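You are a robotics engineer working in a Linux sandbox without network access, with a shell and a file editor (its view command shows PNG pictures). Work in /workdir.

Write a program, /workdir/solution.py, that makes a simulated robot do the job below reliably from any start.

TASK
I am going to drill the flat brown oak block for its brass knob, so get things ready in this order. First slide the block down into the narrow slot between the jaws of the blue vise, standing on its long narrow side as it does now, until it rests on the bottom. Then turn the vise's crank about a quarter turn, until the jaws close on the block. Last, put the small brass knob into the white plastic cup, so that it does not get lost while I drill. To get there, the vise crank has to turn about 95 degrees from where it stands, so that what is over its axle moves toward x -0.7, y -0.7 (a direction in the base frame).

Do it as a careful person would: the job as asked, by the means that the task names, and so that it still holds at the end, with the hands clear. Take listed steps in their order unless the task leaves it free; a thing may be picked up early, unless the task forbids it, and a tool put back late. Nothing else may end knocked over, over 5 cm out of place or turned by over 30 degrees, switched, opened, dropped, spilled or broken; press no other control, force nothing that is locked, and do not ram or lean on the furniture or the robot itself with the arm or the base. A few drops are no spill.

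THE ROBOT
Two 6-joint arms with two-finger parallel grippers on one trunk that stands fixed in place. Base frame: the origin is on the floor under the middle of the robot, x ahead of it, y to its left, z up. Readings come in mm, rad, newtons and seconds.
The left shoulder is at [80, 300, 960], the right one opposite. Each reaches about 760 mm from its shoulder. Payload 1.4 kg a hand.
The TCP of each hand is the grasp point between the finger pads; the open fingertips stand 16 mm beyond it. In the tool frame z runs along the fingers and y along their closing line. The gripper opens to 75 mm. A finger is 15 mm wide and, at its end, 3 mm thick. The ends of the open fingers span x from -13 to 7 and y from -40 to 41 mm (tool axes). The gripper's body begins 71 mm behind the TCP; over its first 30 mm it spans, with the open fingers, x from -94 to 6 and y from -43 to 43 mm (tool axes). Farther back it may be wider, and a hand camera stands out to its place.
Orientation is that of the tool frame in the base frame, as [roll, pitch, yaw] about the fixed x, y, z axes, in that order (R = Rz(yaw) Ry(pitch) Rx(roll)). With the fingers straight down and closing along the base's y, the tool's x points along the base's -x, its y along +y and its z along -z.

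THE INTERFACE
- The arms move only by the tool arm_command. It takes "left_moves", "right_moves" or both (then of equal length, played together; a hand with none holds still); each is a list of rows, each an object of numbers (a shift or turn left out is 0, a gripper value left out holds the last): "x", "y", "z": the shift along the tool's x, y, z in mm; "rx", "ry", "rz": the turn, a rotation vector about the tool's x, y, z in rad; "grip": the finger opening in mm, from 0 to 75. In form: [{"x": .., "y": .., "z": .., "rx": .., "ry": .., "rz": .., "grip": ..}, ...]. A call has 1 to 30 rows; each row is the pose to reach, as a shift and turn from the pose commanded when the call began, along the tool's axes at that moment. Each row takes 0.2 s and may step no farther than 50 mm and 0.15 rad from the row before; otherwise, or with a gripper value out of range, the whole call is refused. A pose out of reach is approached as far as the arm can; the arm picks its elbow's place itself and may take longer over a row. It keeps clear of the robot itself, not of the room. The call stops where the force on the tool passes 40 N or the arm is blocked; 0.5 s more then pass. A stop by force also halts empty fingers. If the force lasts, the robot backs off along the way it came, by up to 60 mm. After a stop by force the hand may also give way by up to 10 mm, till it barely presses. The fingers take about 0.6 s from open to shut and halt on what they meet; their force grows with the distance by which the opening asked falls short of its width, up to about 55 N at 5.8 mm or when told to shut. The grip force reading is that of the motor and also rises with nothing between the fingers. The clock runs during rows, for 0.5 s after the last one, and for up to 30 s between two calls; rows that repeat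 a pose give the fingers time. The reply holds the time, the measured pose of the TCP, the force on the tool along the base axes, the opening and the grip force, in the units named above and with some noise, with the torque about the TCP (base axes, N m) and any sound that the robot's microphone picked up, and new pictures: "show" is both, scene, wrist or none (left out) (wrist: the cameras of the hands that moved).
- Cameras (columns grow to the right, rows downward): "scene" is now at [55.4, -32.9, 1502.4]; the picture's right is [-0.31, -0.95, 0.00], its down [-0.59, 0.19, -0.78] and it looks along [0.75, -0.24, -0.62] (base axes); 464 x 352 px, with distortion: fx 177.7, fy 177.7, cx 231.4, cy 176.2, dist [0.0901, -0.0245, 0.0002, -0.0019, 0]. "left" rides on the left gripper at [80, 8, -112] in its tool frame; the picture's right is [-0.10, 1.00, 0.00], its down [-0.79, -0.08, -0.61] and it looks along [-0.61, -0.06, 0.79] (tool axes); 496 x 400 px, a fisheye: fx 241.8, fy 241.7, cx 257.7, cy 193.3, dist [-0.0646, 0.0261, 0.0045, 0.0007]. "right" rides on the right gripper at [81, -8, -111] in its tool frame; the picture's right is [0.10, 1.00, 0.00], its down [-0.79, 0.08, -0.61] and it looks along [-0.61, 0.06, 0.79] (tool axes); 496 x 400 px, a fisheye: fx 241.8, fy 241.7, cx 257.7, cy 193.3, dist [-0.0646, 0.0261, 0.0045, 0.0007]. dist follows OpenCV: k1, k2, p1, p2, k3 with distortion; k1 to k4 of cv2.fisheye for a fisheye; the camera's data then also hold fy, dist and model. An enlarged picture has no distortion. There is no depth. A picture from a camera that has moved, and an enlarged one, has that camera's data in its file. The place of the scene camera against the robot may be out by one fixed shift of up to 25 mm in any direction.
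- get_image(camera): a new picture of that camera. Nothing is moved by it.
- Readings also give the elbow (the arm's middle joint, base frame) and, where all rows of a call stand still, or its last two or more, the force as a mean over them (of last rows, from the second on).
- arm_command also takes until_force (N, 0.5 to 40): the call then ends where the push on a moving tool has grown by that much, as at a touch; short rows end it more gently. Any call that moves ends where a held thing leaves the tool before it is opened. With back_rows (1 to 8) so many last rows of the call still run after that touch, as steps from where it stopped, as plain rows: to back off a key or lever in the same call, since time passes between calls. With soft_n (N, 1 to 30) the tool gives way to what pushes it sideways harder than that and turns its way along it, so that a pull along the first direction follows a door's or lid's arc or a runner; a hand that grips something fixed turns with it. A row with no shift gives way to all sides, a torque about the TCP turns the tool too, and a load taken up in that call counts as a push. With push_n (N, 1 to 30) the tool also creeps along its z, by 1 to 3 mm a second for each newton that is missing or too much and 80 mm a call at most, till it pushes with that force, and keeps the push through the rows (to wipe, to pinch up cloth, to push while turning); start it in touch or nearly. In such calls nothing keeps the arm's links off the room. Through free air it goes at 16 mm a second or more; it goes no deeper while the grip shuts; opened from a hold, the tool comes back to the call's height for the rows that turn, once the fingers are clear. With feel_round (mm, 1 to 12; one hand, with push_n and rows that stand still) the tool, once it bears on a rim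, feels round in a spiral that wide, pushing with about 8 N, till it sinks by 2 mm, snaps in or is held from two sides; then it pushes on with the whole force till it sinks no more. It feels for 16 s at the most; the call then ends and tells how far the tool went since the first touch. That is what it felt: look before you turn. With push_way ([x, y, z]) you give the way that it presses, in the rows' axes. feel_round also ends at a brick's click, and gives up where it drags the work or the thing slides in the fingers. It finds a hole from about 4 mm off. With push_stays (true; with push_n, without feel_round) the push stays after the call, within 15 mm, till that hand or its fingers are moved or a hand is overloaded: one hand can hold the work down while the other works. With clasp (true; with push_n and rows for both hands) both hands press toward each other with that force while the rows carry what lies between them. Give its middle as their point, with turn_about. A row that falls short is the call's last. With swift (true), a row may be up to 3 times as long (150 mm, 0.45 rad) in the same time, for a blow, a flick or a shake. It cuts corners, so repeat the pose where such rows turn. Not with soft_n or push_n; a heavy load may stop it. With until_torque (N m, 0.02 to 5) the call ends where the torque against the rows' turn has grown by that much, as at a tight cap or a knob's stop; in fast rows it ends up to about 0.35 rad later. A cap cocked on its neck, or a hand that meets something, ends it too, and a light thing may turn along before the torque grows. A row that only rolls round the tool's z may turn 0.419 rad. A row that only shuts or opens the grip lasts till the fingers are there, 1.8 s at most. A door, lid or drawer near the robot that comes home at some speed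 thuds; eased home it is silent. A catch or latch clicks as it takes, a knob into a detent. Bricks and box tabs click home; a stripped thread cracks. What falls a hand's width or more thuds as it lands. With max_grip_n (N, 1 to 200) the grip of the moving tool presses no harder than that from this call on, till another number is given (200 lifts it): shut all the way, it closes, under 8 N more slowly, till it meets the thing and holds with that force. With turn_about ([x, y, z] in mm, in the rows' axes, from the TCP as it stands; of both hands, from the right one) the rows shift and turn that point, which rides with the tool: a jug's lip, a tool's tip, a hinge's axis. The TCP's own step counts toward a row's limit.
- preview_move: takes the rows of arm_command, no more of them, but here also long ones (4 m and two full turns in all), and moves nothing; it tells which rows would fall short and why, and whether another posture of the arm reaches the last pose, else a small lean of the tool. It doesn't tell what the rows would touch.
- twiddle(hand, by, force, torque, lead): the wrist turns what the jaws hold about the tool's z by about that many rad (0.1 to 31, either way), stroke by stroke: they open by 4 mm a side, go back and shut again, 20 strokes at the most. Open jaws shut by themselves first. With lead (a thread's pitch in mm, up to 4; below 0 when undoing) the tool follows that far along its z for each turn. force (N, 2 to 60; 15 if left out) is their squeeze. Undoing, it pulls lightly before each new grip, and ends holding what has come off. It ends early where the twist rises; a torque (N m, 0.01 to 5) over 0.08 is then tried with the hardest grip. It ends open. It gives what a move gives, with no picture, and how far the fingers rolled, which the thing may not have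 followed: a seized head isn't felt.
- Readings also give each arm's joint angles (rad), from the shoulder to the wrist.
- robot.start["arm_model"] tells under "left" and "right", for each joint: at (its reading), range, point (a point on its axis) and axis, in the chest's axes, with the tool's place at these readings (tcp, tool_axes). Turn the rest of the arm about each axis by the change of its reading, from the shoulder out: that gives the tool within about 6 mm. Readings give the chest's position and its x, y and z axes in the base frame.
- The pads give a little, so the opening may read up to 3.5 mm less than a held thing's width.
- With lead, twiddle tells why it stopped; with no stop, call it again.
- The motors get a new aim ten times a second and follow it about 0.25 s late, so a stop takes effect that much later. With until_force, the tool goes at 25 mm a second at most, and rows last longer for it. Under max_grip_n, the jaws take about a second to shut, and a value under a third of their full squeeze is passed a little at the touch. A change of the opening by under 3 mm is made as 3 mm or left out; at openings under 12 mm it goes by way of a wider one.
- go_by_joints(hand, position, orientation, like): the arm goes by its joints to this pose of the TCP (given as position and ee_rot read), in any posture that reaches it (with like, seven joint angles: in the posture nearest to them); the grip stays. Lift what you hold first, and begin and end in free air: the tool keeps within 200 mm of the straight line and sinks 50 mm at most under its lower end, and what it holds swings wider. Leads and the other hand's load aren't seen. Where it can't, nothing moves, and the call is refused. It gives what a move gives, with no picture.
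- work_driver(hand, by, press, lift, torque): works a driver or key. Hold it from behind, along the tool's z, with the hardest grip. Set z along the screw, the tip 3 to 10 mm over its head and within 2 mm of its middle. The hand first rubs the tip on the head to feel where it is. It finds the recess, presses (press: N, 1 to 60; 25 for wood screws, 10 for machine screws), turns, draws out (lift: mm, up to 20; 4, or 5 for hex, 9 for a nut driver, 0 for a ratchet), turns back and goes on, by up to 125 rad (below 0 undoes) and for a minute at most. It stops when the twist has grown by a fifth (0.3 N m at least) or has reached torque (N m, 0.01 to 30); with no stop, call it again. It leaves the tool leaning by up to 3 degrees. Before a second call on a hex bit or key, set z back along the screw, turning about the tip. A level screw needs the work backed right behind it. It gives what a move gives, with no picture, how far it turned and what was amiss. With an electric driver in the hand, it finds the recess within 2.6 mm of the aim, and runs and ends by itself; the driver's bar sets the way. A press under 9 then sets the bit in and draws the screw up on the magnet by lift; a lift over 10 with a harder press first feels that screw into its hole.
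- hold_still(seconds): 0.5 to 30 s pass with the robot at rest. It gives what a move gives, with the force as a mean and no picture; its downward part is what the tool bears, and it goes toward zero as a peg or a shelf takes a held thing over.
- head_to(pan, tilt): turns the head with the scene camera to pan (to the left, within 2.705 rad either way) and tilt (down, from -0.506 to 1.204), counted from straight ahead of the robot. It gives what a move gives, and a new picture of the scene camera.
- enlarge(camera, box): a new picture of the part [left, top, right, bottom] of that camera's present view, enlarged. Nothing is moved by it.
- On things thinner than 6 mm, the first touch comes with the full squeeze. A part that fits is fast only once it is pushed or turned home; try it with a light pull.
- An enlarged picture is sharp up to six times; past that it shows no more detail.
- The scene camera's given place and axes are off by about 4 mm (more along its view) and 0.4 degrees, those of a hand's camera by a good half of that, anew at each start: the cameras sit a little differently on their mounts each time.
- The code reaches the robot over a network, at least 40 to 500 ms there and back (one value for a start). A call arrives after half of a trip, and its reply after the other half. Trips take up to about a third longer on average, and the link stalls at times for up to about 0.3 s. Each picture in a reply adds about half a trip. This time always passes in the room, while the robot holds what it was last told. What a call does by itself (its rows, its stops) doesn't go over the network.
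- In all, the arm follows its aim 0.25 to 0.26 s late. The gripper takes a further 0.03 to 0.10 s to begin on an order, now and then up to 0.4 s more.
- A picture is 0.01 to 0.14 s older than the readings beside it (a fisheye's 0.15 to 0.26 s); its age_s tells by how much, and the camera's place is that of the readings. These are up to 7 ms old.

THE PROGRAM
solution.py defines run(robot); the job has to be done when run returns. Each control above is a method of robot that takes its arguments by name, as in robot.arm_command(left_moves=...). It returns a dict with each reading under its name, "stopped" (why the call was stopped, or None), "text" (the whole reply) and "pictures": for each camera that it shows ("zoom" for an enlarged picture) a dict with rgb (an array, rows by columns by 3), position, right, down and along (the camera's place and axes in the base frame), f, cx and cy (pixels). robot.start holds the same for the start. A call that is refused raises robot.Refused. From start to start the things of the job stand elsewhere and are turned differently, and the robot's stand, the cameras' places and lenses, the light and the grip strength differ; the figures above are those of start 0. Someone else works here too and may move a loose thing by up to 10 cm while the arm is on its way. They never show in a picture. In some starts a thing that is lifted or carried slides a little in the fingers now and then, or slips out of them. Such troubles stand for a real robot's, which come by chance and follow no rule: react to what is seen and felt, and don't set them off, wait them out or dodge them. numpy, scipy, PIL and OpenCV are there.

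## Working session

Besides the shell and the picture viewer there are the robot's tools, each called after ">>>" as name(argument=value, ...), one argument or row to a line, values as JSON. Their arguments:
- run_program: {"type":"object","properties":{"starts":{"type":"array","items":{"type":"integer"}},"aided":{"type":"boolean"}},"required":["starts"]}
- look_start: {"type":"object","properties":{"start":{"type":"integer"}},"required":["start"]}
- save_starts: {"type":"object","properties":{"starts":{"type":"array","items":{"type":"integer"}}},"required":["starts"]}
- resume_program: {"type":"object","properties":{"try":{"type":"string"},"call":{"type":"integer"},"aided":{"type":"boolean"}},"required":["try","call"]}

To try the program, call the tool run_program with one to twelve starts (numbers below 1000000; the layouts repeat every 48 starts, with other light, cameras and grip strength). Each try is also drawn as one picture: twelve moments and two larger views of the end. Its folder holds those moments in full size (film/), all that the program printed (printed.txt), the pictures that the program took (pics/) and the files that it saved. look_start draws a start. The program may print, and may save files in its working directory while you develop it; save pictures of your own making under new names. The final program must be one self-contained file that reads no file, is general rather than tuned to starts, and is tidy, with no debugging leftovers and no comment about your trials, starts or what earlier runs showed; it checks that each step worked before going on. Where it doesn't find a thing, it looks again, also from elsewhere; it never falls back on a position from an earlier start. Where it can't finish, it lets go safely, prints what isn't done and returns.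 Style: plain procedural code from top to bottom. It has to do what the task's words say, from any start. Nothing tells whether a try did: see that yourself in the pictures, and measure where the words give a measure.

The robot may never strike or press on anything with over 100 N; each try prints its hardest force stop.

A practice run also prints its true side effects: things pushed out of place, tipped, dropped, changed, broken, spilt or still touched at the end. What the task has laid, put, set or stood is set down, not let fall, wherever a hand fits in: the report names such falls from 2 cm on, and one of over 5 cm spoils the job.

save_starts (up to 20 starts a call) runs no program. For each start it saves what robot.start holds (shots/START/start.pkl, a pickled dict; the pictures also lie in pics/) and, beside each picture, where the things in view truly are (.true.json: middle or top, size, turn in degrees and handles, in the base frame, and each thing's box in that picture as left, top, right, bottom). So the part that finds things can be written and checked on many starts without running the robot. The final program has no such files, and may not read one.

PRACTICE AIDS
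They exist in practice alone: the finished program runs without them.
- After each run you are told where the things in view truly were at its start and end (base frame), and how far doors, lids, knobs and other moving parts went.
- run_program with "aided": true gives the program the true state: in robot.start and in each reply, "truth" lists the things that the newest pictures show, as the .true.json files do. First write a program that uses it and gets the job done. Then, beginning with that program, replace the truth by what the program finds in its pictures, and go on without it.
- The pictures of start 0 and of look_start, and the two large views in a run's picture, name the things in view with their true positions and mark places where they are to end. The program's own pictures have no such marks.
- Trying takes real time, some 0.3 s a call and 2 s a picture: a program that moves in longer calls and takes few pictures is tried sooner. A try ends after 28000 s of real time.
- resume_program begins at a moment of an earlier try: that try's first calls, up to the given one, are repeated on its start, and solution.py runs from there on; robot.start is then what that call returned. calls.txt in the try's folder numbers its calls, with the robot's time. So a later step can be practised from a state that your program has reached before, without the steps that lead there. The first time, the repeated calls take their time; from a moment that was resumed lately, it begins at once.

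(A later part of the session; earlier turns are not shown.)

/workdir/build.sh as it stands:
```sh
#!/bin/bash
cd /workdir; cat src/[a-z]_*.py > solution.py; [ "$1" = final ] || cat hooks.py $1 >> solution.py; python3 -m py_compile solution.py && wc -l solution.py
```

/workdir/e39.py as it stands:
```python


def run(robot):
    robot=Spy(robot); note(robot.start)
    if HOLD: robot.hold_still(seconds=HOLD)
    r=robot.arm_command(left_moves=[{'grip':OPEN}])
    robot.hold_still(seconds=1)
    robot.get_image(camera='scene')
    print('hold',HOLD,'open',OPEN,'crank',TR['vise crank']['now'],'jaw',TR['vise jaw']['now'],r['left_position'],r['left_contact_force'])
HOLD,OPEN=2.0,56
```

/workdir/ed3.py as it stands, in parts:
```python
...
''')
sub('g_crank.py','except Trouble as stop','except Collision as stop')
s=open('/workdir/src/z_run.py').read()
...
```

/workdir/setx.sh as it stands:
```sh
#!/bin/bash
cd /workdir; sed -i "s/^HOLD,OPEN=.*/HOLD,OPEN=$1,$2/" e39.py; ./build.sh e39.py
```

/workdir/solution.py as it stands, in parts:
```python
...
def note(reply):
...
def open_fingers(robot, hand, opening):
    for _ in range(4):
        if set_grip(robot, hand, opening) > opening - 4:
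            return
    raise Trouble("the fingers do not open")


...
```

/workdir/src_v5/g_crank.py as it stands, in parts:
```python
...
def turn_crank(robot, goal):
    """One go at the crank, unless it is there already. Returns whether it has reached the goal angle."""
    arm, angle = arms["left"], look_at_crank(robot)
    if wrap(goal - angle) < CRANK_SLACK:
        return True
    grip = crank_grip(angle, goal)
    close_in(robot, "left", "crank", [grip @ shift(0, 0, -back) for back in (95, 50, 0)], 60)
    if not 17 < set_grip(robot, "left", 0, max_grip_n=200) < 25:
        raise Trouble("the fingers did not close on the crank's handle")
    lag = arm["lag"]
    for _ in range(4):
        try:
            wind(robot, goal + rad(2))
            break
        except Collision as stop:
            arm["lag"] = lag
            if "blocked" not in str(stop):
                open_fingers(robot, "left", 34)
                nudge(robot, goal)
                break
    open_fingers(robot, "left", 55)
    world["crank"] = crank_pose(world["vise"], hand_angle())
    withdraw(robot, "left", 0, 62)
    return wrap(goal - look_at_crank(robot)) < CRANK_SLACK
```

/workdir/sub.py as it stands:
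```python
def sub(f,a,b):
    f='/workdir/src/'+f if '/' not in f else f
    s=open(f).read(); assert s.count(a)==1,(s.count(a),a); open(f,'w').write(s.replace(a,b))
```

>>> resume_program(
  try="080_start409",
  call=89,
  aided=true,
)

```text
start 409: the program ran to its end; ended at 126 s after 3 calls; force stops 0; side effects: none; picture: runs/087_start409/film.png
truly, at the start (base frame, mm): oak block middle [596.0, -224.0, 917.0], turned -173.0 degrees; vise jaws top [731.0, -66.0, 958.0], turned -135.0 degrees; vise crank middle [625.0, 40.0, 960.0], turned to 0.0 degrees (shut 0.0, open 360.0); cabinet knob middle [441.0, -375.0, 893.0], turned 119.0 degrees; oil measuring cup middle [648.0, -393.0, 930.0], turned -20.0 degrees; drive sprocket middle [489.0, -472.0, 886.0], turned 45.0 degrees; drive sprocket middle [390.0, -571.0, 886.0], turned 45.0 degrees; rag cabinet top drawer middle [631.0, -419.0, 713.0], slid to -0.0 (shut 0.0, open 392.0); valve cover middle [539.0, -663.0, 902.0], turned 45.0 degrees; vise jaw middle [700.0, -35.0, 968.0], slid to 0.0 (shut 0.0, open 42.0)
truly, at the end (base frame, mm): oak block middle [740.0, -60.0, 996.0], turned -137.0 degrees; vise crank middle [607.0, 15.0, 926.0], turned to 97.4 degrees (shut 0.0, open 360.0); cabinet knob middle [441.0, -375.0, 893.0], turned 119.0 degrees; oil measuring cup middle [648.0, -393.0, 930.0], turned -20.0 degrees; vise jaw middle [703.0, -39.0, 968.0], slid to 5.2 (shut 0.0, open 42.0); drive sprocket middle [390.0, -571.0, 886.0], turned 45.0 degrees; drive sprocket middle [489.0, -472.0, 886.0], turned 45.0 degrees; valve cover middle [539.0, -663.0, 902.0], turned 45.0 degrees; sponge middle [887.0, -151.0, 896.0]
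truly, parts that move: vise crank turns from 0 (shut) to 360 (open) degrees: 0 at the start, 0 to 97.4 on the way, 97.4 at the end; rag cabinet top drawer slides from 0 (shut) to 392 (open) mm: -0 at the start, -0 to -0 on the way, -0 at the end; vise jaw slides from 0 (shut) to 42 (open) mm: 0 at the start, 0 to 5.8 on the way, 5.2 at the end
hold 0 open 56 crank 97.4 jaw 5.8 [529.9, 21.8, 930.7] [0.4, -1.2, 0.3]
```

```bash
cd /workdir && ./setx.sh 2.0 56
```

```text
1743 solution.py
```

>>> resume_program(
  try="080_start409",
  call=89,
  aided=true,
)

```text
start 409: the program ran to its end; ended at 129 s after 4 calls; force stops 0; side effects: none; picture: runs/088_start409/film.png
truly, at the start (base frame, mm): oak block middle [596.0, -224.0, 917.0], turned -173.0 degrees; vise jaws top [731.0, -66.0, 958.0], turned -135.0 degrees; vise crank middle [625.0, 40.0, 960.0], turned to 0.0 degrees (shut 0.0, open 360.0); cabinet knob middle [441.0, -375.0, 893.0], turned 119.0 degrees; oil measuring cup middle [648.0, -393.0, 930.0], turned -20.0 degrees; drive sprocket middle [489.0, -472.0, 886.0], turned 45.0 degrees; drive sprocket middle [390.0, -571.0, 886.0], turned 45.0 degrees; rag cabinet top drawer middle [631.0, -419.0, 713.0], slid to -0.0 (shut 0.0, open 392.0); valve cover middle [539.0, -663.0, 902.0], turned 45.0 degrees; vise jaw middle [700.0, -35.0, 968.0], slid to 0.0 (shut 0.0, open 42.0)
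truly, at the end (base frame, mm): oak block middle [732.0, -66.0, 995.0], turned -134.0 degrees; vise crank middle [605.0, 18.0, 926.0], turned to 97.3 degrees (shut 0.0, open 360.0); cabinet knob middle [441.0, -375.0, 893.0], turned 119.0 degrees; oil measuring cup middle [648.0, -393.0, 930.0], turned -20.0 degrees; vise jaw middle [700.0, -36.0, 968.0], slid to 1.2 (shut 0.0, open 42.0); drive sprocket middle [390.0, -571.0, 886.0], turned 45.0 degrees; drive sprocket middle [489.0, -472.0, 886.0], turned 45.0 degrees; valve cover middle [539.0, -663.0, 902.0], turned 45.0 degrees; sponge middle [887.0, -151.0, 896.0]
truly, parts that move: vise crank turns from 0 (shut) to 360 (open) degrees: 0 at the start, 0 to 97.3 on the way, 97.3 at the end; rag cabinet top drawer slides from 0 (shut) to 392 (open) mm: -0 at the start, -0 to -0 on the way, -0 at the end; vise jaw slides from 0 (shut) to 42 (open) mm: 0 at the start, 0 to 1.2 on the way, 1.2 at the end
hold 2.0 open 56 crank 97.3 jaw 1.2 [530.2, 21.7, 930.8] [1.0, -1.0, 0.1]
```

```bash
cd /workdir && python3 - <<'EOF'
from sub import sub
sub('g_crank.py','''                break
    open_fingers(robot, "left", 55)
''','''                break
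    note(robot.hold_still(seconds=1.5))
    open_fingers(robot, "left", 55)
''')
EOF
./build.sh final && diff final_080.py solution.py; cp solution.py final_089.py
```

```text
1634 solution.py
1449a1450
>     note(robot.hold_still(seconds=1.5))
```

>>> run_program(
  starts=[412,413,414,415,416,417,418,419,420,421,422,423],
)

```text
start 412: the program ran to its end; ended at 220 s after 190 calls; force stops 0; side effects: none; picture: runs/089_start412/film.png
truly, at the start (base frame, mm): oak block middle [642.0, -106.0, 917.0], turned 68.0 degrees; vise jaws top [731.0, 4.0, 958.0], turned -135.0 degrees; vise crank middle [625.0, 111.0, 960.0], turned to 0.0 degrees (shut 0.0, open 360.0); cabinet knob middle [512.0, -348.0, 893.0], turned 125.0 degrees; oil measuring cup middle [732.0, -244.0, 930.0], turned -93.0 degrees; drive sprocket middle [461.0, -430.0, 886.0], turned 45.0 degrees; drive sprocket middle [362.0, -529.0, 886.0], turned 45.0 degrees; rag cabinet top drawer middle [631.0, -349.0, 713.0], slid to -0.0 (shut 0.0, open 392.0); valve cover middle [511.0, -621.0, 902.0], turned 45.0 degrees; vise jaw middle [700.0, 36.0, 968.0], slid to 0.0 (shut 0.0, open 42.0)
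truly, at the end (base frame, mm): oak block middle [735.0, 4.0, 995.0], turned 47.0 degrees; vise crank middle [605.0, 89.0, 927.0], turned to 96.7 degrees (shut 0.0, open 360.0); cabinet knob middle [753.0, -234.0, 898.0], turned 88.0 degrees; oil measuring cup middle [738.0, -242.0, 930.0], turned -93.0 degrees; drive sprocket middle [362.0, -529.0, 886.0], turned 45.0 degrees; drive sprocket middle [461.0, -430.0, 886.0], turned 45.0 degrees; valve cover middle [511.0, -621.0, 902.0], turned 45.0 degrees; washer heat dial middle [-1.0, -748.0, 800.0], turned to -0.0 degrees (shut 0.0, open 80.0)
truly, parts that move: vise crank turns from 0 (shut) to 360 (open) degrees: 0 at the start, 0 to 96.7 on the way, 96.7 at the end; rag cabinet top drawer slides from 0 (shut) to 392 (open) mm: -0 at the start, -0 to -0 on the way, -0 at the end; vise jaw slides from 0 (shut) to 42 (open) mm: 0 at the start, 0 to 1.3 on the way, 1.2 at the end; washer heat dial turns from 0 (shut) to 80 (open) degrees: -0 at the start, -0 to -0 on the way, -0 at the end; spray bottle trigger turns from 0 (shut) to 20 (open) degrees: -0 at the start, -0 to -0 on the way, -0 at the end; rag cabinet second drawer slides from 0 (shut) to 392 (open) mm: 0 at the start, 0 to 0 on the way, 0 at the end; hand cleaner pump slides from 0 (shut) to 15 (open) mm: -0 at the start, -0 to -0 on the way, -0 at the end
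Trouble: the knob has slipped out of the fingers
Done.

start 413: the program ran to its end; ended at 209 s after 166 calls; force stops 0; side effects: none; picture: runs/089_start413/film.png
truly, at the start (base frame, mm): oak block middle [605.0, -143.0, 917.0], turned -115.0 degrees; vise jaws top [731.0, 4.0, 958.0], turned -135.0 degrees; vise crank middle [625.0, 111.0, 960.0], turned to 0.0 degrees (shut 0.0, open 360.0); cabinet knob middle [561.0, -301.0, 893.0], turned -110.0 degrees; oil measuring cup middle [704.0, -302.0, 930.0], turned -115.0 degrees; drive sprocket middle [468.0, -423.0, 886.0], turned 45.0 degrees; drive sprocket middle [369.0, -522.0, 886.0], turned 45.0 degrees; rag cabinet top drawer middle [631.0, -349.0, 713.0], slid to -0.0 (shut 0.0, open 392.0); valve cover middle [518.0, -614.0, 902.0], turned 45.0 degrees; vise jaw middle [700.0, 36.0, 968.0], slid to 0.0 (shut 0.0, open 42.0)
truly, at the end (base frame, mm): oak block middle [733.0, 4.0, 995.0], turned -134.0 degrees; vise crank middle [604.0, 89.0, 927.0], turned to 95.0 degrees (shut 0.0, open 360.0); cabinet knob middle [718.0, -300.0, 897.0], turned -102.0 degrees; oil measuring cup middle [706.0, -302.0, 930.0], turned -116.0 degrees; drive sprocket middle [369.0, -522.0, 886.0], turned 45.0 degrees; drive sprocket middle [468.0, -423.0, 886.0], turned 45.0 degrees; valve cover middle [518.0, -614.0, 902.0], turned 45.0 degrees; washer heat dial middle [-1.0, -748.0, 800.0], turned to -0.0 degrees (shut 0.0, open 80.0)
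truly, parts that move: vise crank turns from 0 (shut) to 360 (open) degrees: 0 at the start, 0 to 95 on the way, 95 at the end; rag cabinet top drawer slides from 0 (shut) to 392 (open) mm: -0 at the start, -0 to -0 on the way, -0 at the end; vise jaw slides from 0 (shut) to 42 (open) mm: 0 at the start, 0 to 1.2 on the way, 1.1 at the end; washer heat dial turns from 0 (shut) to 80 (open) degrees: -0 at the start, -0 to -0 on the way, -0 at the end; spray bottle trigger turns from 0 (shut) to 20 (open) degrees: -0 at the start, -0 to -0 on the way, -0 at the end; rag cabinet second drawer slides from 0 (shut) to 392 (open) mm: 0 at the start, 0 to 0 on the way, 0 at the end; hand cleaner pump slides from 0 (shut) to 15 (open) mm: -0 at the start, -0 to -0 on the way, -0 at the end
Done.

start 414: the program ran to its end; ended at 205 s after 164 calls; force stops 0; side effects: none; picture: runs/089_start414/film.png
truly, at the start (base frame, mm): oak block middle [656.0, -175.0, 917.0], turned -71.0 degrees; vise jaws top [731.0, -66.0, 958.0], turned -135.0 degrees; vise crank middle [625.0, 40.0, 960.0], turned to 0.0 degrees (shut 0.0, open 360.0); cabinet knob middle [629.0, -276.0, 893.0], turned 61.0 degrees; oil measuring cup middle [593.0, -371.0, 930.0], turned -45.0 degrees; drive sprocket middle [494.0, -468.0, 886.0], turned 45.0 degrees; drive sprocket middle [395.0, -567.0, 886.0], turned 45.0 degrees; rag cabinet top drawer middle [631.0, -419.0, 713.0], slid to -0.0 (shut 0.0, open 392.0); valve cover middle [543.0, -659.0, 902.0], turned 45.0 degrees; vise jaw middle [700.0, -35.0, 968.0], slid to 0.0 (shut 0.0, open 42.0)
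truly, at the end (base frame, mm): oak block middle [735.0, -65.0, 995.0], turned 46.0 degrees; vise crank middle [605.0, 18.0, 927.0], turned to 96.1 degrees (shut 0.0, open 360.0); cabinet knob middle [567.0, -368.0, 897.0], turned 87.0 degrees; oil measuring cup middle [584.0, -370.0, 930.0], turned -45.0 degrees; drive sprocket middle [395.0, -567.0, 886.0], turned 45.0 degrees; drive sprocket middle [494.0, -468.0, 886.0], turned 45.0 degrees; valve cover middle [543.0, -659.0, 902.0], turned 45.0 degrees
truly, parts that move: vise crank turns from 0 (shut) to 360 (open) degrees: 0 at the start, 0 to 96.1 on the way, 96.1 at the end; rag cabinet top drawer slides from 0 (shut) to 392 (open) mm: -0 at the start, -0 to -0 on the way, -0 at the end; vise jaw slides from 0 (shut) to 42 (open) mm: 0 at the start, 0 to 1.3 on the way, 1.3 at the end; rag cabinet second drawer slides from 0 (shut) to 392 (open) mm: 0 at the start, 0 to 0 on the way, 0 at the end; spray bottle trigger turns from 0 (shut) to 20 (open) degrees: -0 at the start, -0 to -0 on the way, -0 at the end
Done.

start 415: the program ran to its end; ended at 255 s after 157 calls; force stops 0; side effects: none; picture: runs/089_start415/film.png
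truly, at the start (base frame, mm): oak block middle [593.0, -151.0, 917.0], turned 57.0 degrees; vise jaws top [731.0, 4.0, 958.0], turned -135.0 degrees; vise crank middle [625.0, 111.0, 960.0], turned to 0.0 degrees (shut 0.0, open 360.0); cabinet knob middle [557.0, -298.0, 893.0], turned 135.0 degrees; oil measuring cup middle [630.0, -394.0, 930.0], turned 44.0 degrees; drive sprocket middle [389.0, -502.0, 886.0], turned 45.0 degrees; drive sprocket middle [290.0, -601.0, 886.0], turned 45.0 degrees; rag cabinet top drawer middle [631.0, -349.0, 713.0], slid to -0.0 (shut 0.0, open 392.0); vise jaw middle [700.0, 36.0, 968.0], slid to 0.0 (shut 0.0, open 42.0); valve cover middle [438.0, -693.0, 902.0], turned 45.0 degrees
truly, at the end (base frame, mm): oak block middle [735.0, 3.0, 995.0], turned 46.0 degrees; vise crank middle [605.0, 89.0, 927.0], turned to 96.3 degrees (shut 0.0, open 360.0); cabinet knob middle [648.0, -394.0, 903.0], turned 126.0 degrees; oil measuring cup middle [635.0, -394.0, 930.0], turned 44.0 degrees; drive sprocket middle [290.0, -601.0, 886.0], turned 45.0 degrees; drive sprocket middle [389.0, -502.0, 886.0], turned 45.0 degrees; valve cover middle [438.0, -693.0, 902.0], turned 45.0 degrees; washer heat dial middle [-1.0, -748.0, 800.0], turned to -0.0 degrees (shut 0.0, open 80.0)
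truly, parts that move: vise crank turns from 0 (shut) to 360 (open) degrees: 0 at the start, 0 to 96.3 on the way, 96.3 at the end; rag cabinet top drawer slides from 0 (shut) to 392 (open) mm: -0 at the start, -0 to -0 on the way, -0 at the end; vise jaw slides from 0 (shut) to 42 (open) mm: 0 at the start, 0 to 1.2 on the way, 1.2 at the end; washer heat dial turns from 0 (shut) to 80 (open) degrees: -0 at the start, -0 to -0 on the way, -0 at the end; spray bottle trigger turns from 0 (shut) to 20 (open) degrees: -0 at the start, -0 to -0 on the way, -0 at the end; rag cabinet second drawer slides from 0 (shut) to 392 (open) mm: 0 at the start, 0 to 0 on the way, 0 at the end
Done.

start 416: the program ran to its end; ended at 189 s after 164 calls; force stops 0; side effects: none; picture: runs/089_start416/film.png
truly, at the start (base frame, mm): oak block middle [647.0, -111.0, 917.0], turned 81.0 degrees; vise jaws top [731.0, 4.0, 958.0], turned -135.0 degrees; vise crank middle [625.0, 111.0, 960.0], turned to 0.0 degrees (shut 0.0, open 360.0); cabinet knob middle [558.0, -206.0, 893.0], turned 21.0 degrees; oil measuring cup middle [697.0, -293.0, 930.0], turned 59.0 degrees; drive sprocket middle [493.0, -398.0, 886.0], turned 45.0 degrees; drive sprocket middle [394.0, -497.0, 886.0], turned 45.0 degrees; rag cabinet top drawer middle [631.0, -349.0, 713.0], slid to -0.0 (shut 0.0, open 392.0); valve cover middle [542.0, -589.0, 902.0], turned 45.0 degrees; vise jaw middle [700.0, 36.0, 968.0], slid to 0.0 (shut 0.0, open 42.0)
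truly, at the end (base frame, mm): oak block middle [735.0, 6.0, 995.0], turned 45.0 degrees; vise crank middle [605.0, 89.0, 927.0], turned to 95.0 degrees (shut 0.0, open 360.0); cabinet knob middle [704.0, -293.0, 897.0], turned 87.0 degrees; oil measuring cup middle [700.0, -294.0, 930.0], turned 57.0 degrees; drive sprocket middle [394.0, -497.0, 886.0], turned 45.0 degrees; drive sprocket middle [493.0, -398.0, 886.0], turned 45.0 degrees; valve cover middle [542.0, -589.0, 902.0], turned 45.0 degrees; washer heat dial middle [-1.0, -748.0, 800.0], turned to 0.0 degrees (shut 0.0, open 80.0)
truly, parts that move: vise crank turns from 0 (shut) to 360 (open) degrees: 0 at the start, 0 to 95 on the way, 95 at the end; rag cabinet top drawer slides from 0 (shut) to 392 (open) mm: -0 at the start, -0 to -0 on the way, -0 at the end; vise jaw slides from 0 (shut) to 42 (open) mm: 0 at the start, 0 to 1.3 on the way, 1.3 at the end; washer heat dial turns from 0 (shut) to 80 (open) degrees: 0 at the start, 0 to 0 on the way, 0 at the end; rag cabinet second drawer slides from 0 (shut) to 392 (open) mm: 0 at the start, 0 to 0 on the way, 0 at the end; spray bottle trigger turns from 0 (shut) to 20 (open) degrees: -0 at the start, -0 to -0 on the way, -0 at the end
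Done.

start 417: the program ran to its end; ended at 252 s after 173 calls; force stops 0; side effects: none; picture: runs/089_start417/film.png
truly, at the start (base frame, mm): oak block middle [497.0, -264.0, 917.0], turned -104.0 degrees; vise jaws top [731.0, 4.0, 958.0], turned -135.0 degrees; vise crank middle [625.0, 111.0, 960.0], turned to 0.0 degrees (shut 0.0, open 360.0); oil measuring cup middle [667.0, -238.0, 930.0], turned -121.0 degrees; drive sprocket middle [408.0, -483.0, 886.0], turned 45.0 degrees; drive sprocket middle [309.0, -582.0, 886.0], turned 45.0 degrees; rag cabinet top drawer middle [631.0, -349.0, 713.0], slid to -0.0 (shut 0.0, open 392.0); valve cover middle [457.0, -674.0, 902.0], turned 45.0 degrees; vise jaw middle [700.0, 36.0, 968.0], slid to 0.0 (shut 0.0, open 42.0)
truly, at the end (base frame, mm): oak block middle [736.0, 2.0, 995.0], turned -135.0 degrees; vise crank middle [605.0, 89.0, 926.0], turned to 97.1 degrees (shut 0.0, open 360.0); cabinet knob middle [689.0, -239.0, 898.0], turned -66.0 degrees; oil measuring cup middle [674.0, -237.0, 930.0], turned -121.0 degrees; drive sprocket middle [309.0, -582.0, 886.0], turned 45.0 degrees; drive sprocket middle [408.0, -483.0, 886.0], turned 45.0 degrees; valve cover middle [457.0, -674.0, 902.0], turned 45.0 degrees; washer heat dial middle [-1.0, -748.0, 800.0], turned to -0.0 degrees (shut 0.0, open 80.0)
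truly, parts that move: vise crank turns from 0 (shut) to 360 (open) degrees: 0 at the start, 0 to 97.1 on the way, 97.1 at the end; rag cabinet top drawer slides from 0 (shut) to 392 (open) mm: -0 at the start, -0 to -0 on the way, -0 at the end; vise jaw slides from 0 (shut) to 42 (open) mm: 0 at the start, 0 to 1.2 on the way, 1.1 at the end; spray bottle trigger turns from 0 (shut) to 20 (open) degrees: -0 at the start, -0 to -0 on the way, -0 at the end; washer heat dial turns from 0 (shut) to 80 (open) degrees: -0 at the start, -0 to -0 on the way, -0 at the end; rag cabinet second drawer slides from 0 (shut) to 392 (open) mm: 0 at the start, 0 to 0 on the way, 0 at the end
Trouble: the knob is not where it was
Done.

start 418: the program ran to its end; ended at 197 s after 170 calls; force stops 0; side effects: none; picture: runs/089_start418/film.png
truly, at the start (base frame, mm): oak block middle [600.0, -135.0, 917.0], turned 45.0 degrees; vise jaws top [696.0, -31.0, 958.0], turned -135.0 degrees; vise crank middle [589.0, 75.0, 960.0], turned to 0.0 degrees (shut 0.0, open 360.0); cabinet knob middle [637.0, -295.0, 893.0], turned -11.0 degrees; oil measuring cup middle [671.0, -185.0, 930.0], turned 39.0 degrees; drive sprocket middle [466.0, -425.0, 886.0], turned 45.0 degrees; drive sprocket middle [367.0, -524.0, 886.0], turned 45.0 degrees; rag cabinet top drawer middle [596.0, -384.0, 713.0], slid to -0.0 (shut 0.0, open 392.0); valve cover middle [515.0, -616.0, 902.0], turned 45.0 degrees; vise jaw middle [664.0, 0.0, 968.0], slid to 0.0 (shut 0.0, open 42.0)
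truly, at the end (base frame, mm): oak block middle [701.0, -34.0, 995.0], turned 45.0 degrees; vise crank middle [569.0, 54.0, 926.0], turned to 96.8 degrees (shut 0.0, open 360.0); cabinet knob middle [672.0, -183.0, 897.0], turned -1.0 degrees; oil measuring cup middle [680.0, -183.0, 930.0], turned 38.0 degrees; drive sprocket middle [367.0, -524.0, 886.0], turned 45.0 degrees; drive sprocket middle [466.0, -425.0, 886.0], turned 45.0 degrees; valve cover middle [515.0, -616.0, 902.0], turned 45.0 degrees; washer heat dial middle [-37.0, -784.0, 800.0], turned to -0.0 degrees (shut 0.0, open 80.0)
truly, parts that move: vise crank turns from 0 (shut) to 360 (open) degrees: 0 at the start, 0 to 96.8 on the way, 96.8 at the end; rag cabinet top drawer slides from 0 (shut) to 392 (open) mm: -0 at the start, -0 to -0 on the way, -0 at the end; vise jaw slides from 0 (shut) to 42 (open) mm: 0 at the start, 0 to 1.2 on the way, 1.2 at the end; spray bottle trigger turns from 0 (shut) to 20 (open) degrees: -0 at the start, -0 to -0 on the way, -0 at the end; rag cabinet second drawer slides from 0 (shut) to 392 (open) mm: 0 at the start, 0 to 0 on the way, 0 at the end; washer heat dial turns from 0 (shut) to 80 (open) degrees: -0 at the start, -0 to -0 on the way, -0 at the end
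Trouble: the knob is not where it was
Done.

start 419: the program ran to its end; ended at 237 s after 160 calls; force stops 0; side effects: none; picture: runs/089_start419/film.png
truly, at the start (base frame, mm): oak block middle [585.0, -153.0, 917.0], turned 28.0 degrees; vise jaws top [731.0, 4.0, 958.0], turned -135.0 degrees; vise crank middle [625.0, 111.0, 960.0], turned to 0.0 degrees (shut 0.0, open 360.0); cabinet knob middle [501.0, -325.0, 893.0], turned -162.0 degrees; oil measuring cup middle [732.0, -264.0, 930.0], turned 25.0 degrees; drive sprocket middle [455.0, -436.0, 886.0], turned 45.0 degrees; drive sprocket middle [356.0, -535.0, 886.0], turned 45.0 degrees; rag cabinet top drawer middle [631.0, -349.0, 713.0], slid to -0.0 (shut 0.0, open 392.0); valve cover middle [505.0, -626.0, 902.0], turned 45.0 degrees; vise jaw middle [700.0, 36.0, 968.0], slid to 0.0 (shut 0.0, open 42.0)
truly, at the end (base frame, mm): oak block middle [733.0, 7.0, 995.0], turned 47.0 degrees; vise crank middle [605.0, 89.0, 926.0], turned to 97.2 degrees (shut 0.0, open 360.0); cabinet knob middle [739.0, -269.0, 897.0], turned -102.0 degrees; oil measuring cup middle [733.0, -263.0, 930.0], turned 25.0 degrees; drive sprocket middle [356.0, -535.0, 886.0], turned 45.0 degrees; drive sprocket middle [455.0, -436.0, 886.0], turned 45.0 degrees; valve cover middle [505.0, -626.0, 902.0], turned 45.0 degrees; washer heat dial middle [-1.0, -748.0, 800.0], turned to -0.0 degrees (shut 0.0, open 80.0)
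truly, parts that move: vise crank turns from 0 (shut) to 360 (open) degrees: 0 at the start, -0.2 to 97.3 on the way, 97.2 at the end; rag cabinet top drawer slides from 0 (shut) to 392 (open) mm: -0 at the start, -0 to -0 on the way, -0 at the end; vise jaw slides from 0 (shut) to 42 (open) mm: 0 at the start, 0 to 1.3 on the way, 1.3 at the end; washer heat dial turns from 0 (shut) to 80 (open) degrees: -0 at the start, -0 to -0 on the way, -0 at the end; spray bottle trigger turns from 0 (shut) to 20 (open) degrees: -0 at the start, -0 to -0 on the way, -0 at the end; rag cabinet second drawer slides from 0 (shut) to 392 (open) mm: 0 at the start, 0 to 0 on the way, 0 at the end; hand cleaner pump slides from 0 (shut) to 15 (open) mm: -0 at the start, -0 to -0 on the way, -0 at the end
Done.

start 420: the program ran to its end; ended at 213 s after 160 calls; force stops 0; side effects: none; picture: runs/089_start420/film.png
truly, at the start (base frame, mm): oak block middle [571.0, -188.0, 917.0], turned 107.0 degrees; vise jaws top [731.0, 4.0, 958.0], turned -135.0 degrees; vise crank middle [625.0, 111.0, 960.0], turned to 0.0 degrees (shut 0.0, open 360.0); cabinet knob middle [534.0, -309.0, 893.0], turned 109.0 degrees; oil measuring cup middle [684.0, -322.0, 930.0], turned -6.0 degrees; drive sprocket middle [404.0, -486.0, 886.0], turned 45.0 degrees; drive sprocket middle [305.0, -585.0, 886.0], turned 45.0 degrees; rag cabinet top drawer middle [631.0, -349.0, 713.0], slid to -0.0 (shut 0.0, open 392.0); valve cover middle [454.0, -677.0, 902.0], turned 45.0 degrees; vise jaw middle [700.0, 36.0, 968.0], slid to 0.0 (shut 0.0, open 42.0)
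truly, at the end (base frame, mm): oak block middle [737.0, 2.0, 995.0], turned -135.0 degrees; vise crank middle [605.0, 89.0, 926.0], turned to 98.6 degrees (shut 0.0, open 360.0); cabinet knob middle [697.0, -326.0, 897.0], turned 17.0 degrees; oil measuring cup middle [690.0, -322.0, 930.0], turned -6.0 degrees; drive sprocket middle [305.0, -585.0, 886.0], turned 45.0 degrees; drive sprocket middle [404.0, -486.0, 886.0], turned 45.0 degrees; valve cover middle [454.0, -677.0, 902.0], turned 45.0 degrees; washer heat dial middle [-1.0, -748.0, 800.0], turned to -0.0 degrees (shut 0.0, open 80.0)
truly, parts that move: vise crank turns from 0 (shut) to 360 (open) degrees: 0 at the start, -0.1 to 98.6 on the way, 98.6 at the end; rag cabinet top drawer slides from 0 (shut) to 392 (open) mm: -0 at the start, -0 to -0 on the way, -0 at the end; vise jaw slides from 0 (shut) to 42 (open) mm: 0 at the start, 0 to 1.4 on the way, 1.4 at the end; washer heat dial turns from 0 (shut) to 80 (open) degrees: -0 at the start, -0 to -0 on the way, -0 at the end; spray bottle trigger turns from 0 (shut) to 20 (open) degrees: -0 at the start, -0 to -0 on the way, -0 at the end; rag cabinet second drawer slides from 0 (shut) to 392 (open) mm: 0 at the start, 0 to 0 on the way, 0 at the end; hand cleaner pump slides from 0 (shut) to 15 (open) mm: -0 at the start, -0 to -0 on the way, -0 at the end
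Done.

start 421: the program ran to its end; ended at 220 s after 158 calls; force stops 0; side effects: none; picture: runs/089_start421/film.png
truly, at the start (base frame, mm): oak block middle [573.0, -176.0, 917.0], turned 39.0 degrees; vise jaws top [696.0, -31.0, 958.0], turned -135.0 degrees; vise crank middle [589.0, 75.0, 960.0], turned to 0.0 degrees (shut 0.0, open 360.0); oil measuring cup middle [528.0, -306.0, 930.0], turned 30.0 degrees; drive sprocket middle [414.0, -477.0, 886.0], turned 45.0 degrees; drive sprocket middle [315.0, -576.0, 886.0], turned 45.0 degrees; rag cabinet top drawer middle [596.0, -384.0, 713.0], slid to -0.0 (shut 0.0, open 392.0); valve cover middle [464.0, -668.0, 902.0], turned 45.0 degrees; vise jaw middle [664.0, 0.0, 968.0], slid to 0.0 (shut 0.0, open 42.0)
truly, at the end (base frame, mm): oak block middle [701.0, -32.0, 995.0], turned 46.0 degrees; vise crank middle [569.0, 53.0, 926.0], turned to 97.1 degrees (shut 0.0, open 360.0); cabinet knob middle [565.0, -367.0, 897.0], turned -121.0 degrees; oil measuring cup middle [574.0, -370.0, 930.0], turned 31.0 degrees; drive sprocket middle [315.0, -576.0, 886.0], turned 45.0 degrees; drive sprocket middle [414.0, -477.0, 886.0], turned 45.0 degrees; valve cover middle [464.0, -668.0, 902.0], turned 45.0 degrees; washer heat dial middle [-37.0, -784.0, 800.0], turned to -0.0 degrees (shut 0.0, open 80.0)
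truly, parts that move: vise crank turns from 0 (shut) to 360 (open) degrees: 0 at the start, -0.3 to 97.1 on the way, 97.1 at the end; rag cabinet top drawer slides from 0 (shut) to 392 (open) mm: -0 at the start, -0 to -0 on the way, -0 at the end; vise jaw slides from 0 (shut) to 42 (open) mm: 0 at the start, 0 to 1.3 on the way, 1.3 at the end; washer heat dial turns from 0 (shut) to 80 (open) degrees: -0 at the start, -0 to -0 on the way, -0 at the end; spray bottle trigger turns from 0 (shut) to 20 (open) degrees: -0 at the start, -0 to -0 on the way, -0 at the end; rag cabinet second drawer slides from 0 (shut) to 392 (open) mm: 0 at the start, 0 to 0 on the way, 0 at the end
Done.

start 422: the program ran to its end; ended at 207 s after 168 calls; force stops 0; side effects: none; picture: runs/089_start422/film.png
truly, at the start (base frame, mm): oak block middle [638.0, -98.0, 917.0], turned 45.0 degrees; vise jaws top [731.0, 4.0, 958.0], turned -135.0 degrees; vise crank middle [625.0, 111.0, 960.0], turned to 0.0 degrees (shut 0.0, open 360.0); cabinet knob middle [578.0, -288.0, 893.0], turned -26.0 degrees; oil measuring cup middle [759.0, -216.0, 930.0], turned -170.0 degrees; drive sprocket middle [404.0, -486.0, 886.0], turned 45.0 degrees; drive sprocket middle [503.0, -387.0, 886.0], turned 45.0 degrees; rag cabinet top drawer middle [631.0, -349.0, 713.0], slid to -0.0 (shut 0.0, open 392.0); valve cover middle [553.0, -578.0, 902.0], turned 45.0 degrees; vise jaw middle [700.0, 36.0, 968.0], slid to 0.0 (shut 0.0, open 42.0)
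truly, at the end (base frame, mm): oak block middle [736.0, 3.0, 995.0], turned 46.0 degrees; vise crank middle [605.0, 89.0, 927.0], turned to 96.5 degrees (shut 0.0, open 360.0); cabinet knob middle [765.0, -216.0, 897.0], turned -21.0 degrees; oil measuring cup middle [759.0, -216.0, 930.0], turned -170.0 degrees; drive sprocket middle [404.0, -486.0, 886.0], turned 45.0 degrees; drive sprocket middle [503.0, -387.0, 886.0], turned 45.0 degrees; valve cover middle [553.0, -578.0, 902.0], turned 45.0 degrees; washer heat dial middle [-1.0, -748.0, 800.0], turned to -0.0 degrees (shut 0.0, open 80.0)
truly, parts that move: vise crank turns from 0 (shut) to 360 (open) degrees: 0 at the start, 0 to 96.5 on the way, 96.5 at the end; rag cabinet top drawer slides from 0 (shut) to 392 (open) mm: -0 at the start, -0 to -0 on the way, -0 at the end; vise jaw slides from 0 (shut) to 42 (open) mm: 0 at the start, 0 to 1.2 on the way, 1.2 at the end; washer heat dial turns from 0 (shut) to 80 (open) degrees: -0 at the start, -0 to -0 on the way, -0 at the end; spray bottle trigger turns from 0 (shut) to 20 (open) degrees: -0 at the start, -0 to -0 on the way, -0 at the end; rag cabinet second drawer slides from 0 (shut) to 392 (open) mm: 0 at the start, 0 to 0 on the way, 0 at the end; hand cleaner pump slides from 0 (shut) to 15 (open) mm: -0 at the start, -0 to -0 on the way, -0 at the end
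Done.

start 423: the program ran to its end; ended at 202 s after 176 calls; force stops 0; side effects: none; picture: runs/089_start423/film.png
truly, at the start (base frame, mm): oak block middle [584.0, -249.0, 917.0], turned 87.0 degrees; vise jaws top [731.0, -66.0, 958.0], turned -135.0 degrees; vise crank middle [625.0, 40.0, 960.0], turned to 0.0 degrees (shut 0.0, open 360.0); cabinet knob middle [425.0, -487.0, 893.0], turned 9.0 degrees; oil measuring cup middle [523.0, -537.0, 930.0], turned -28.0 degrees; drive sprocket middle [380.0, -582.0, 886.0], turned 45.0 degrees; rag cabinet top drawer middle [631.0, -419.0, 713.0], slid to -0.0 (shut 0.0, open 392.0); drive sprocket middle [281.0, -681.0, 886.0], turned 45.0 degrees; vise jaw middle [700.0, -35.0, 968.0], slid to 0.0 (shut 0.0, open 42.0)
truly, at the end (base frame, mm): oak block middle [734.0, -65.0, 995.0], turned 47.0 degrees; vise crank middle [605.0, 18.0, 925.0], turned to 100.2 degrees (shut 0.0, open 360.0); cabinet knob middle [514.0, -534.0, 897.0], turned 20.0 degrees; oil measuring cup middle [529.0, -542.0, 930.0], turned -28.0 degrees; drive sprocket middle [380.0, -582.0, 886.0], turned 45.0 degrees; drive sprocket middle [281.0, -681.0, 886.0], turned 45.0 degrees; valve cover middle [429.0, -773.0, 902.0], turned 45.0 degrees
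truly, parts that move: vise crank turns from 0 (shut) to 360 (open) degrees: 0 at the start, 0 to 100.2 on the way, 100.2 at the end; rag cabinet top drawer slides from 0 (shut) to 392 (open) mm: -0 at the start, -0 to -0 on the way, -0 at the end; vise jaw slides from 0 (shut) to 42 (open) mm: 0 at the start, 0 to 1.2 on the way, 1.2 at the end; spray bottle trigger turns from 0 (shut) to 20 (open) degrees: -0 at the start, -0 to -0 on the way, -0 at the end; rag cabinet second drawer slides from 0 (shut) to 392 (open) mm: 0 at the start, 0 to 0 on the way, 0 at the end
Done.
```

View /workdir/runs/089_start412/film.png

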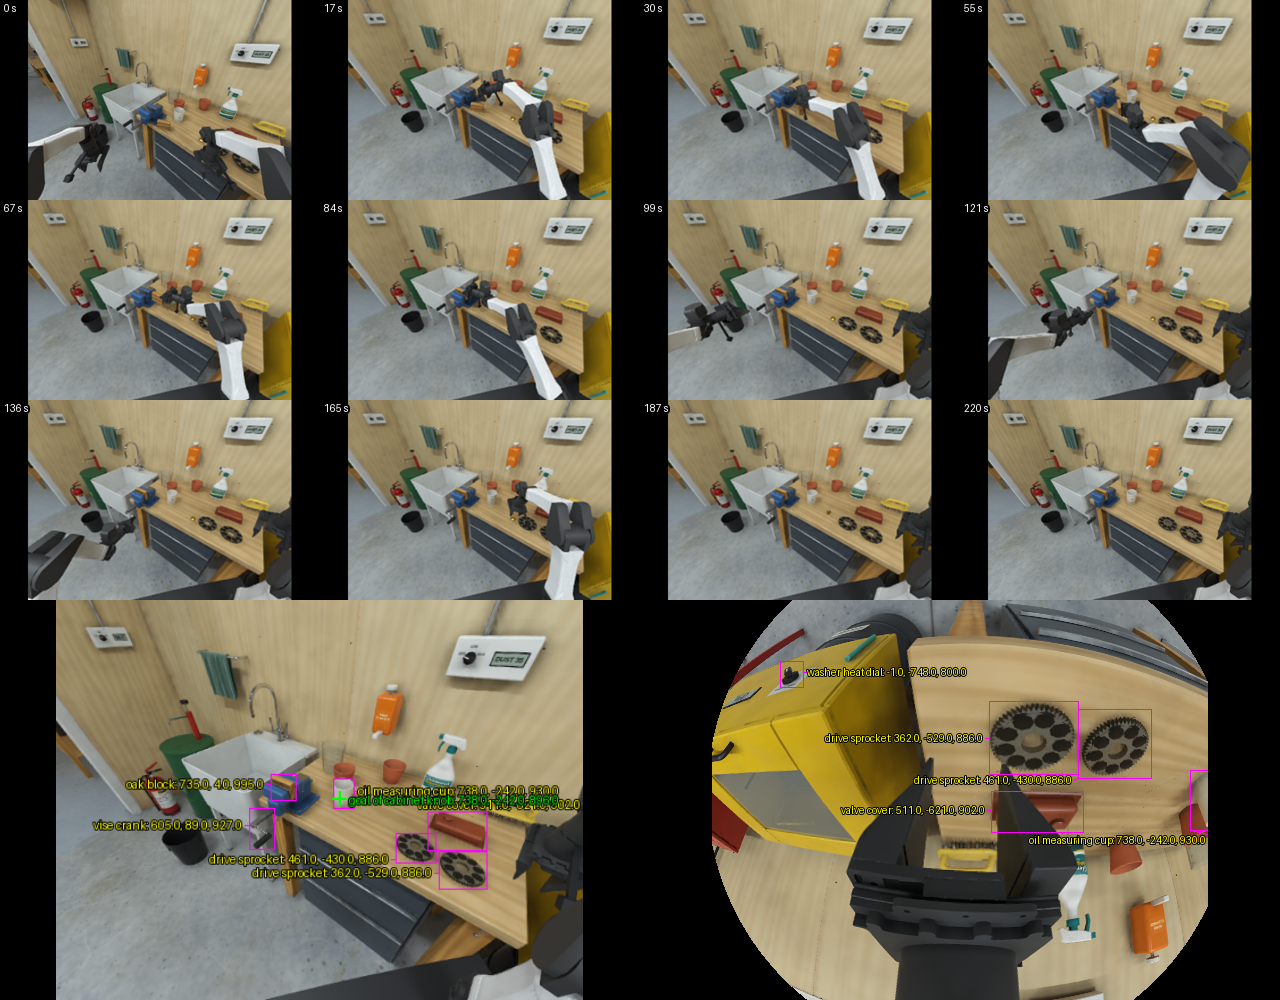

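View /workdir/runs/089_start415/film.png

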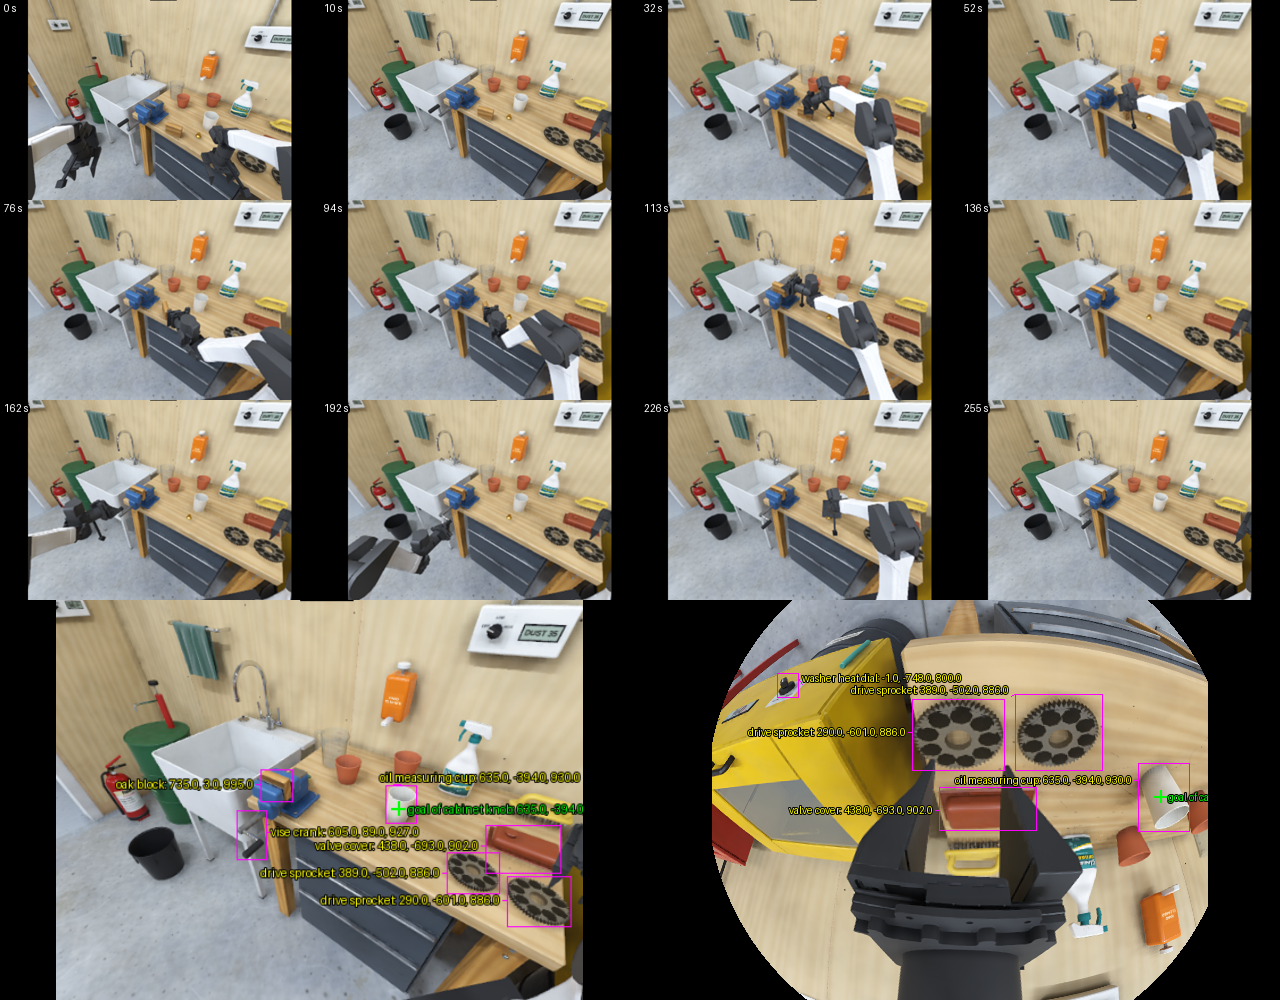

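View /workdir/runs/089_start421/film.png

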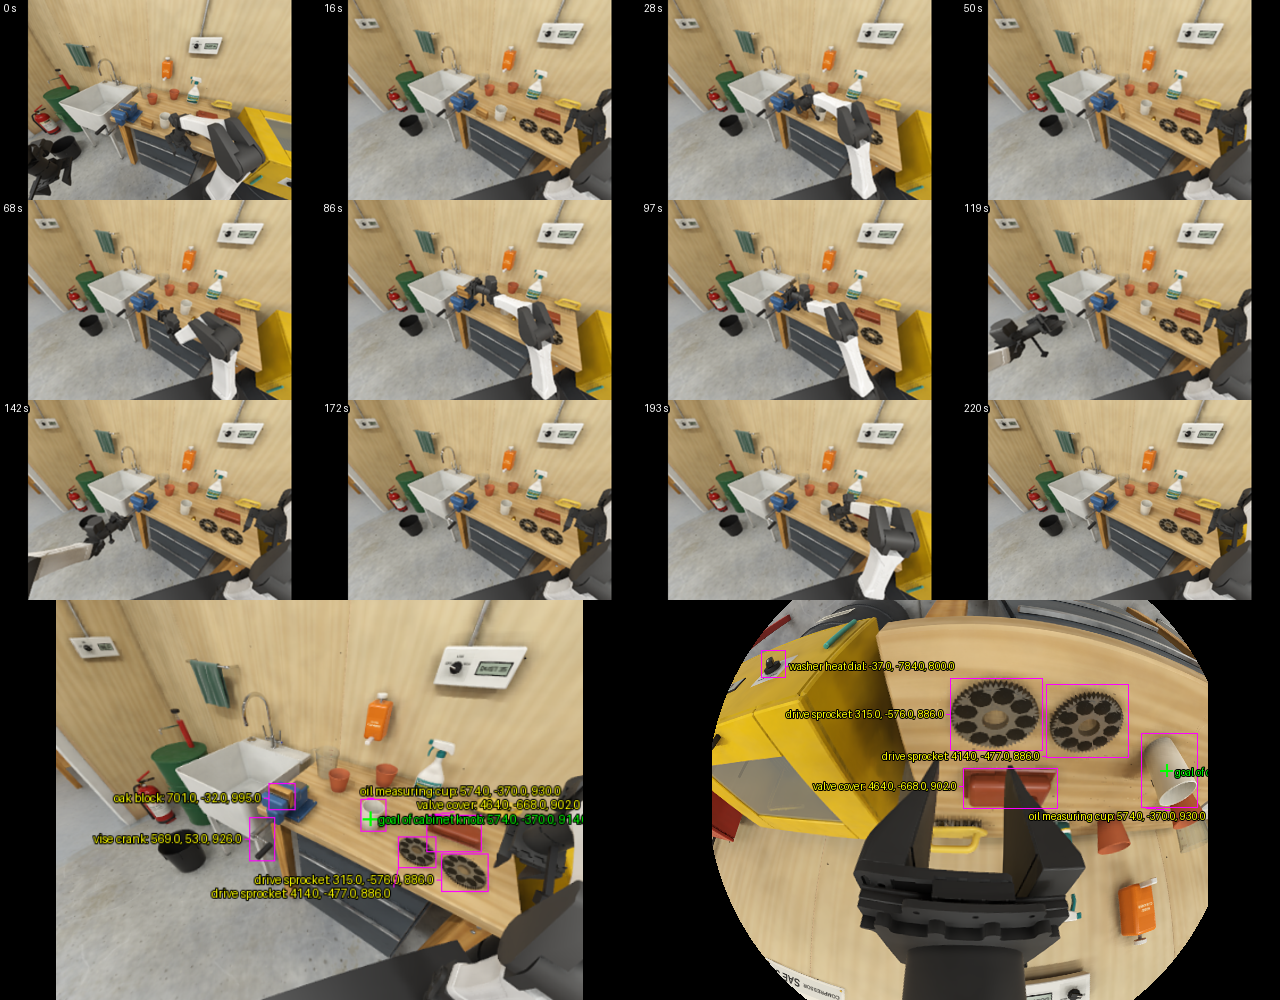

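```bash
cd /workdir && cmp solution.py runs/089_start423/solution.py && echo "identical to the version that ran" && grep -nE "^(import|from) " solution.py; grep -nE "\bopen\(|truth|pickle|imwrite|imread|np\.load|np\.save" solution.py; awk 'length>120' solution.py | wc -l
```

```text
identical to the version that ran
5:import itertools
7:import cv2
8:import numpy as np
9:from scipy.ndimage import gaussian_filter1d
10:from scipy.spatial import ConvexHull
11:from scipy.spatial.transform import Rotation
0
```

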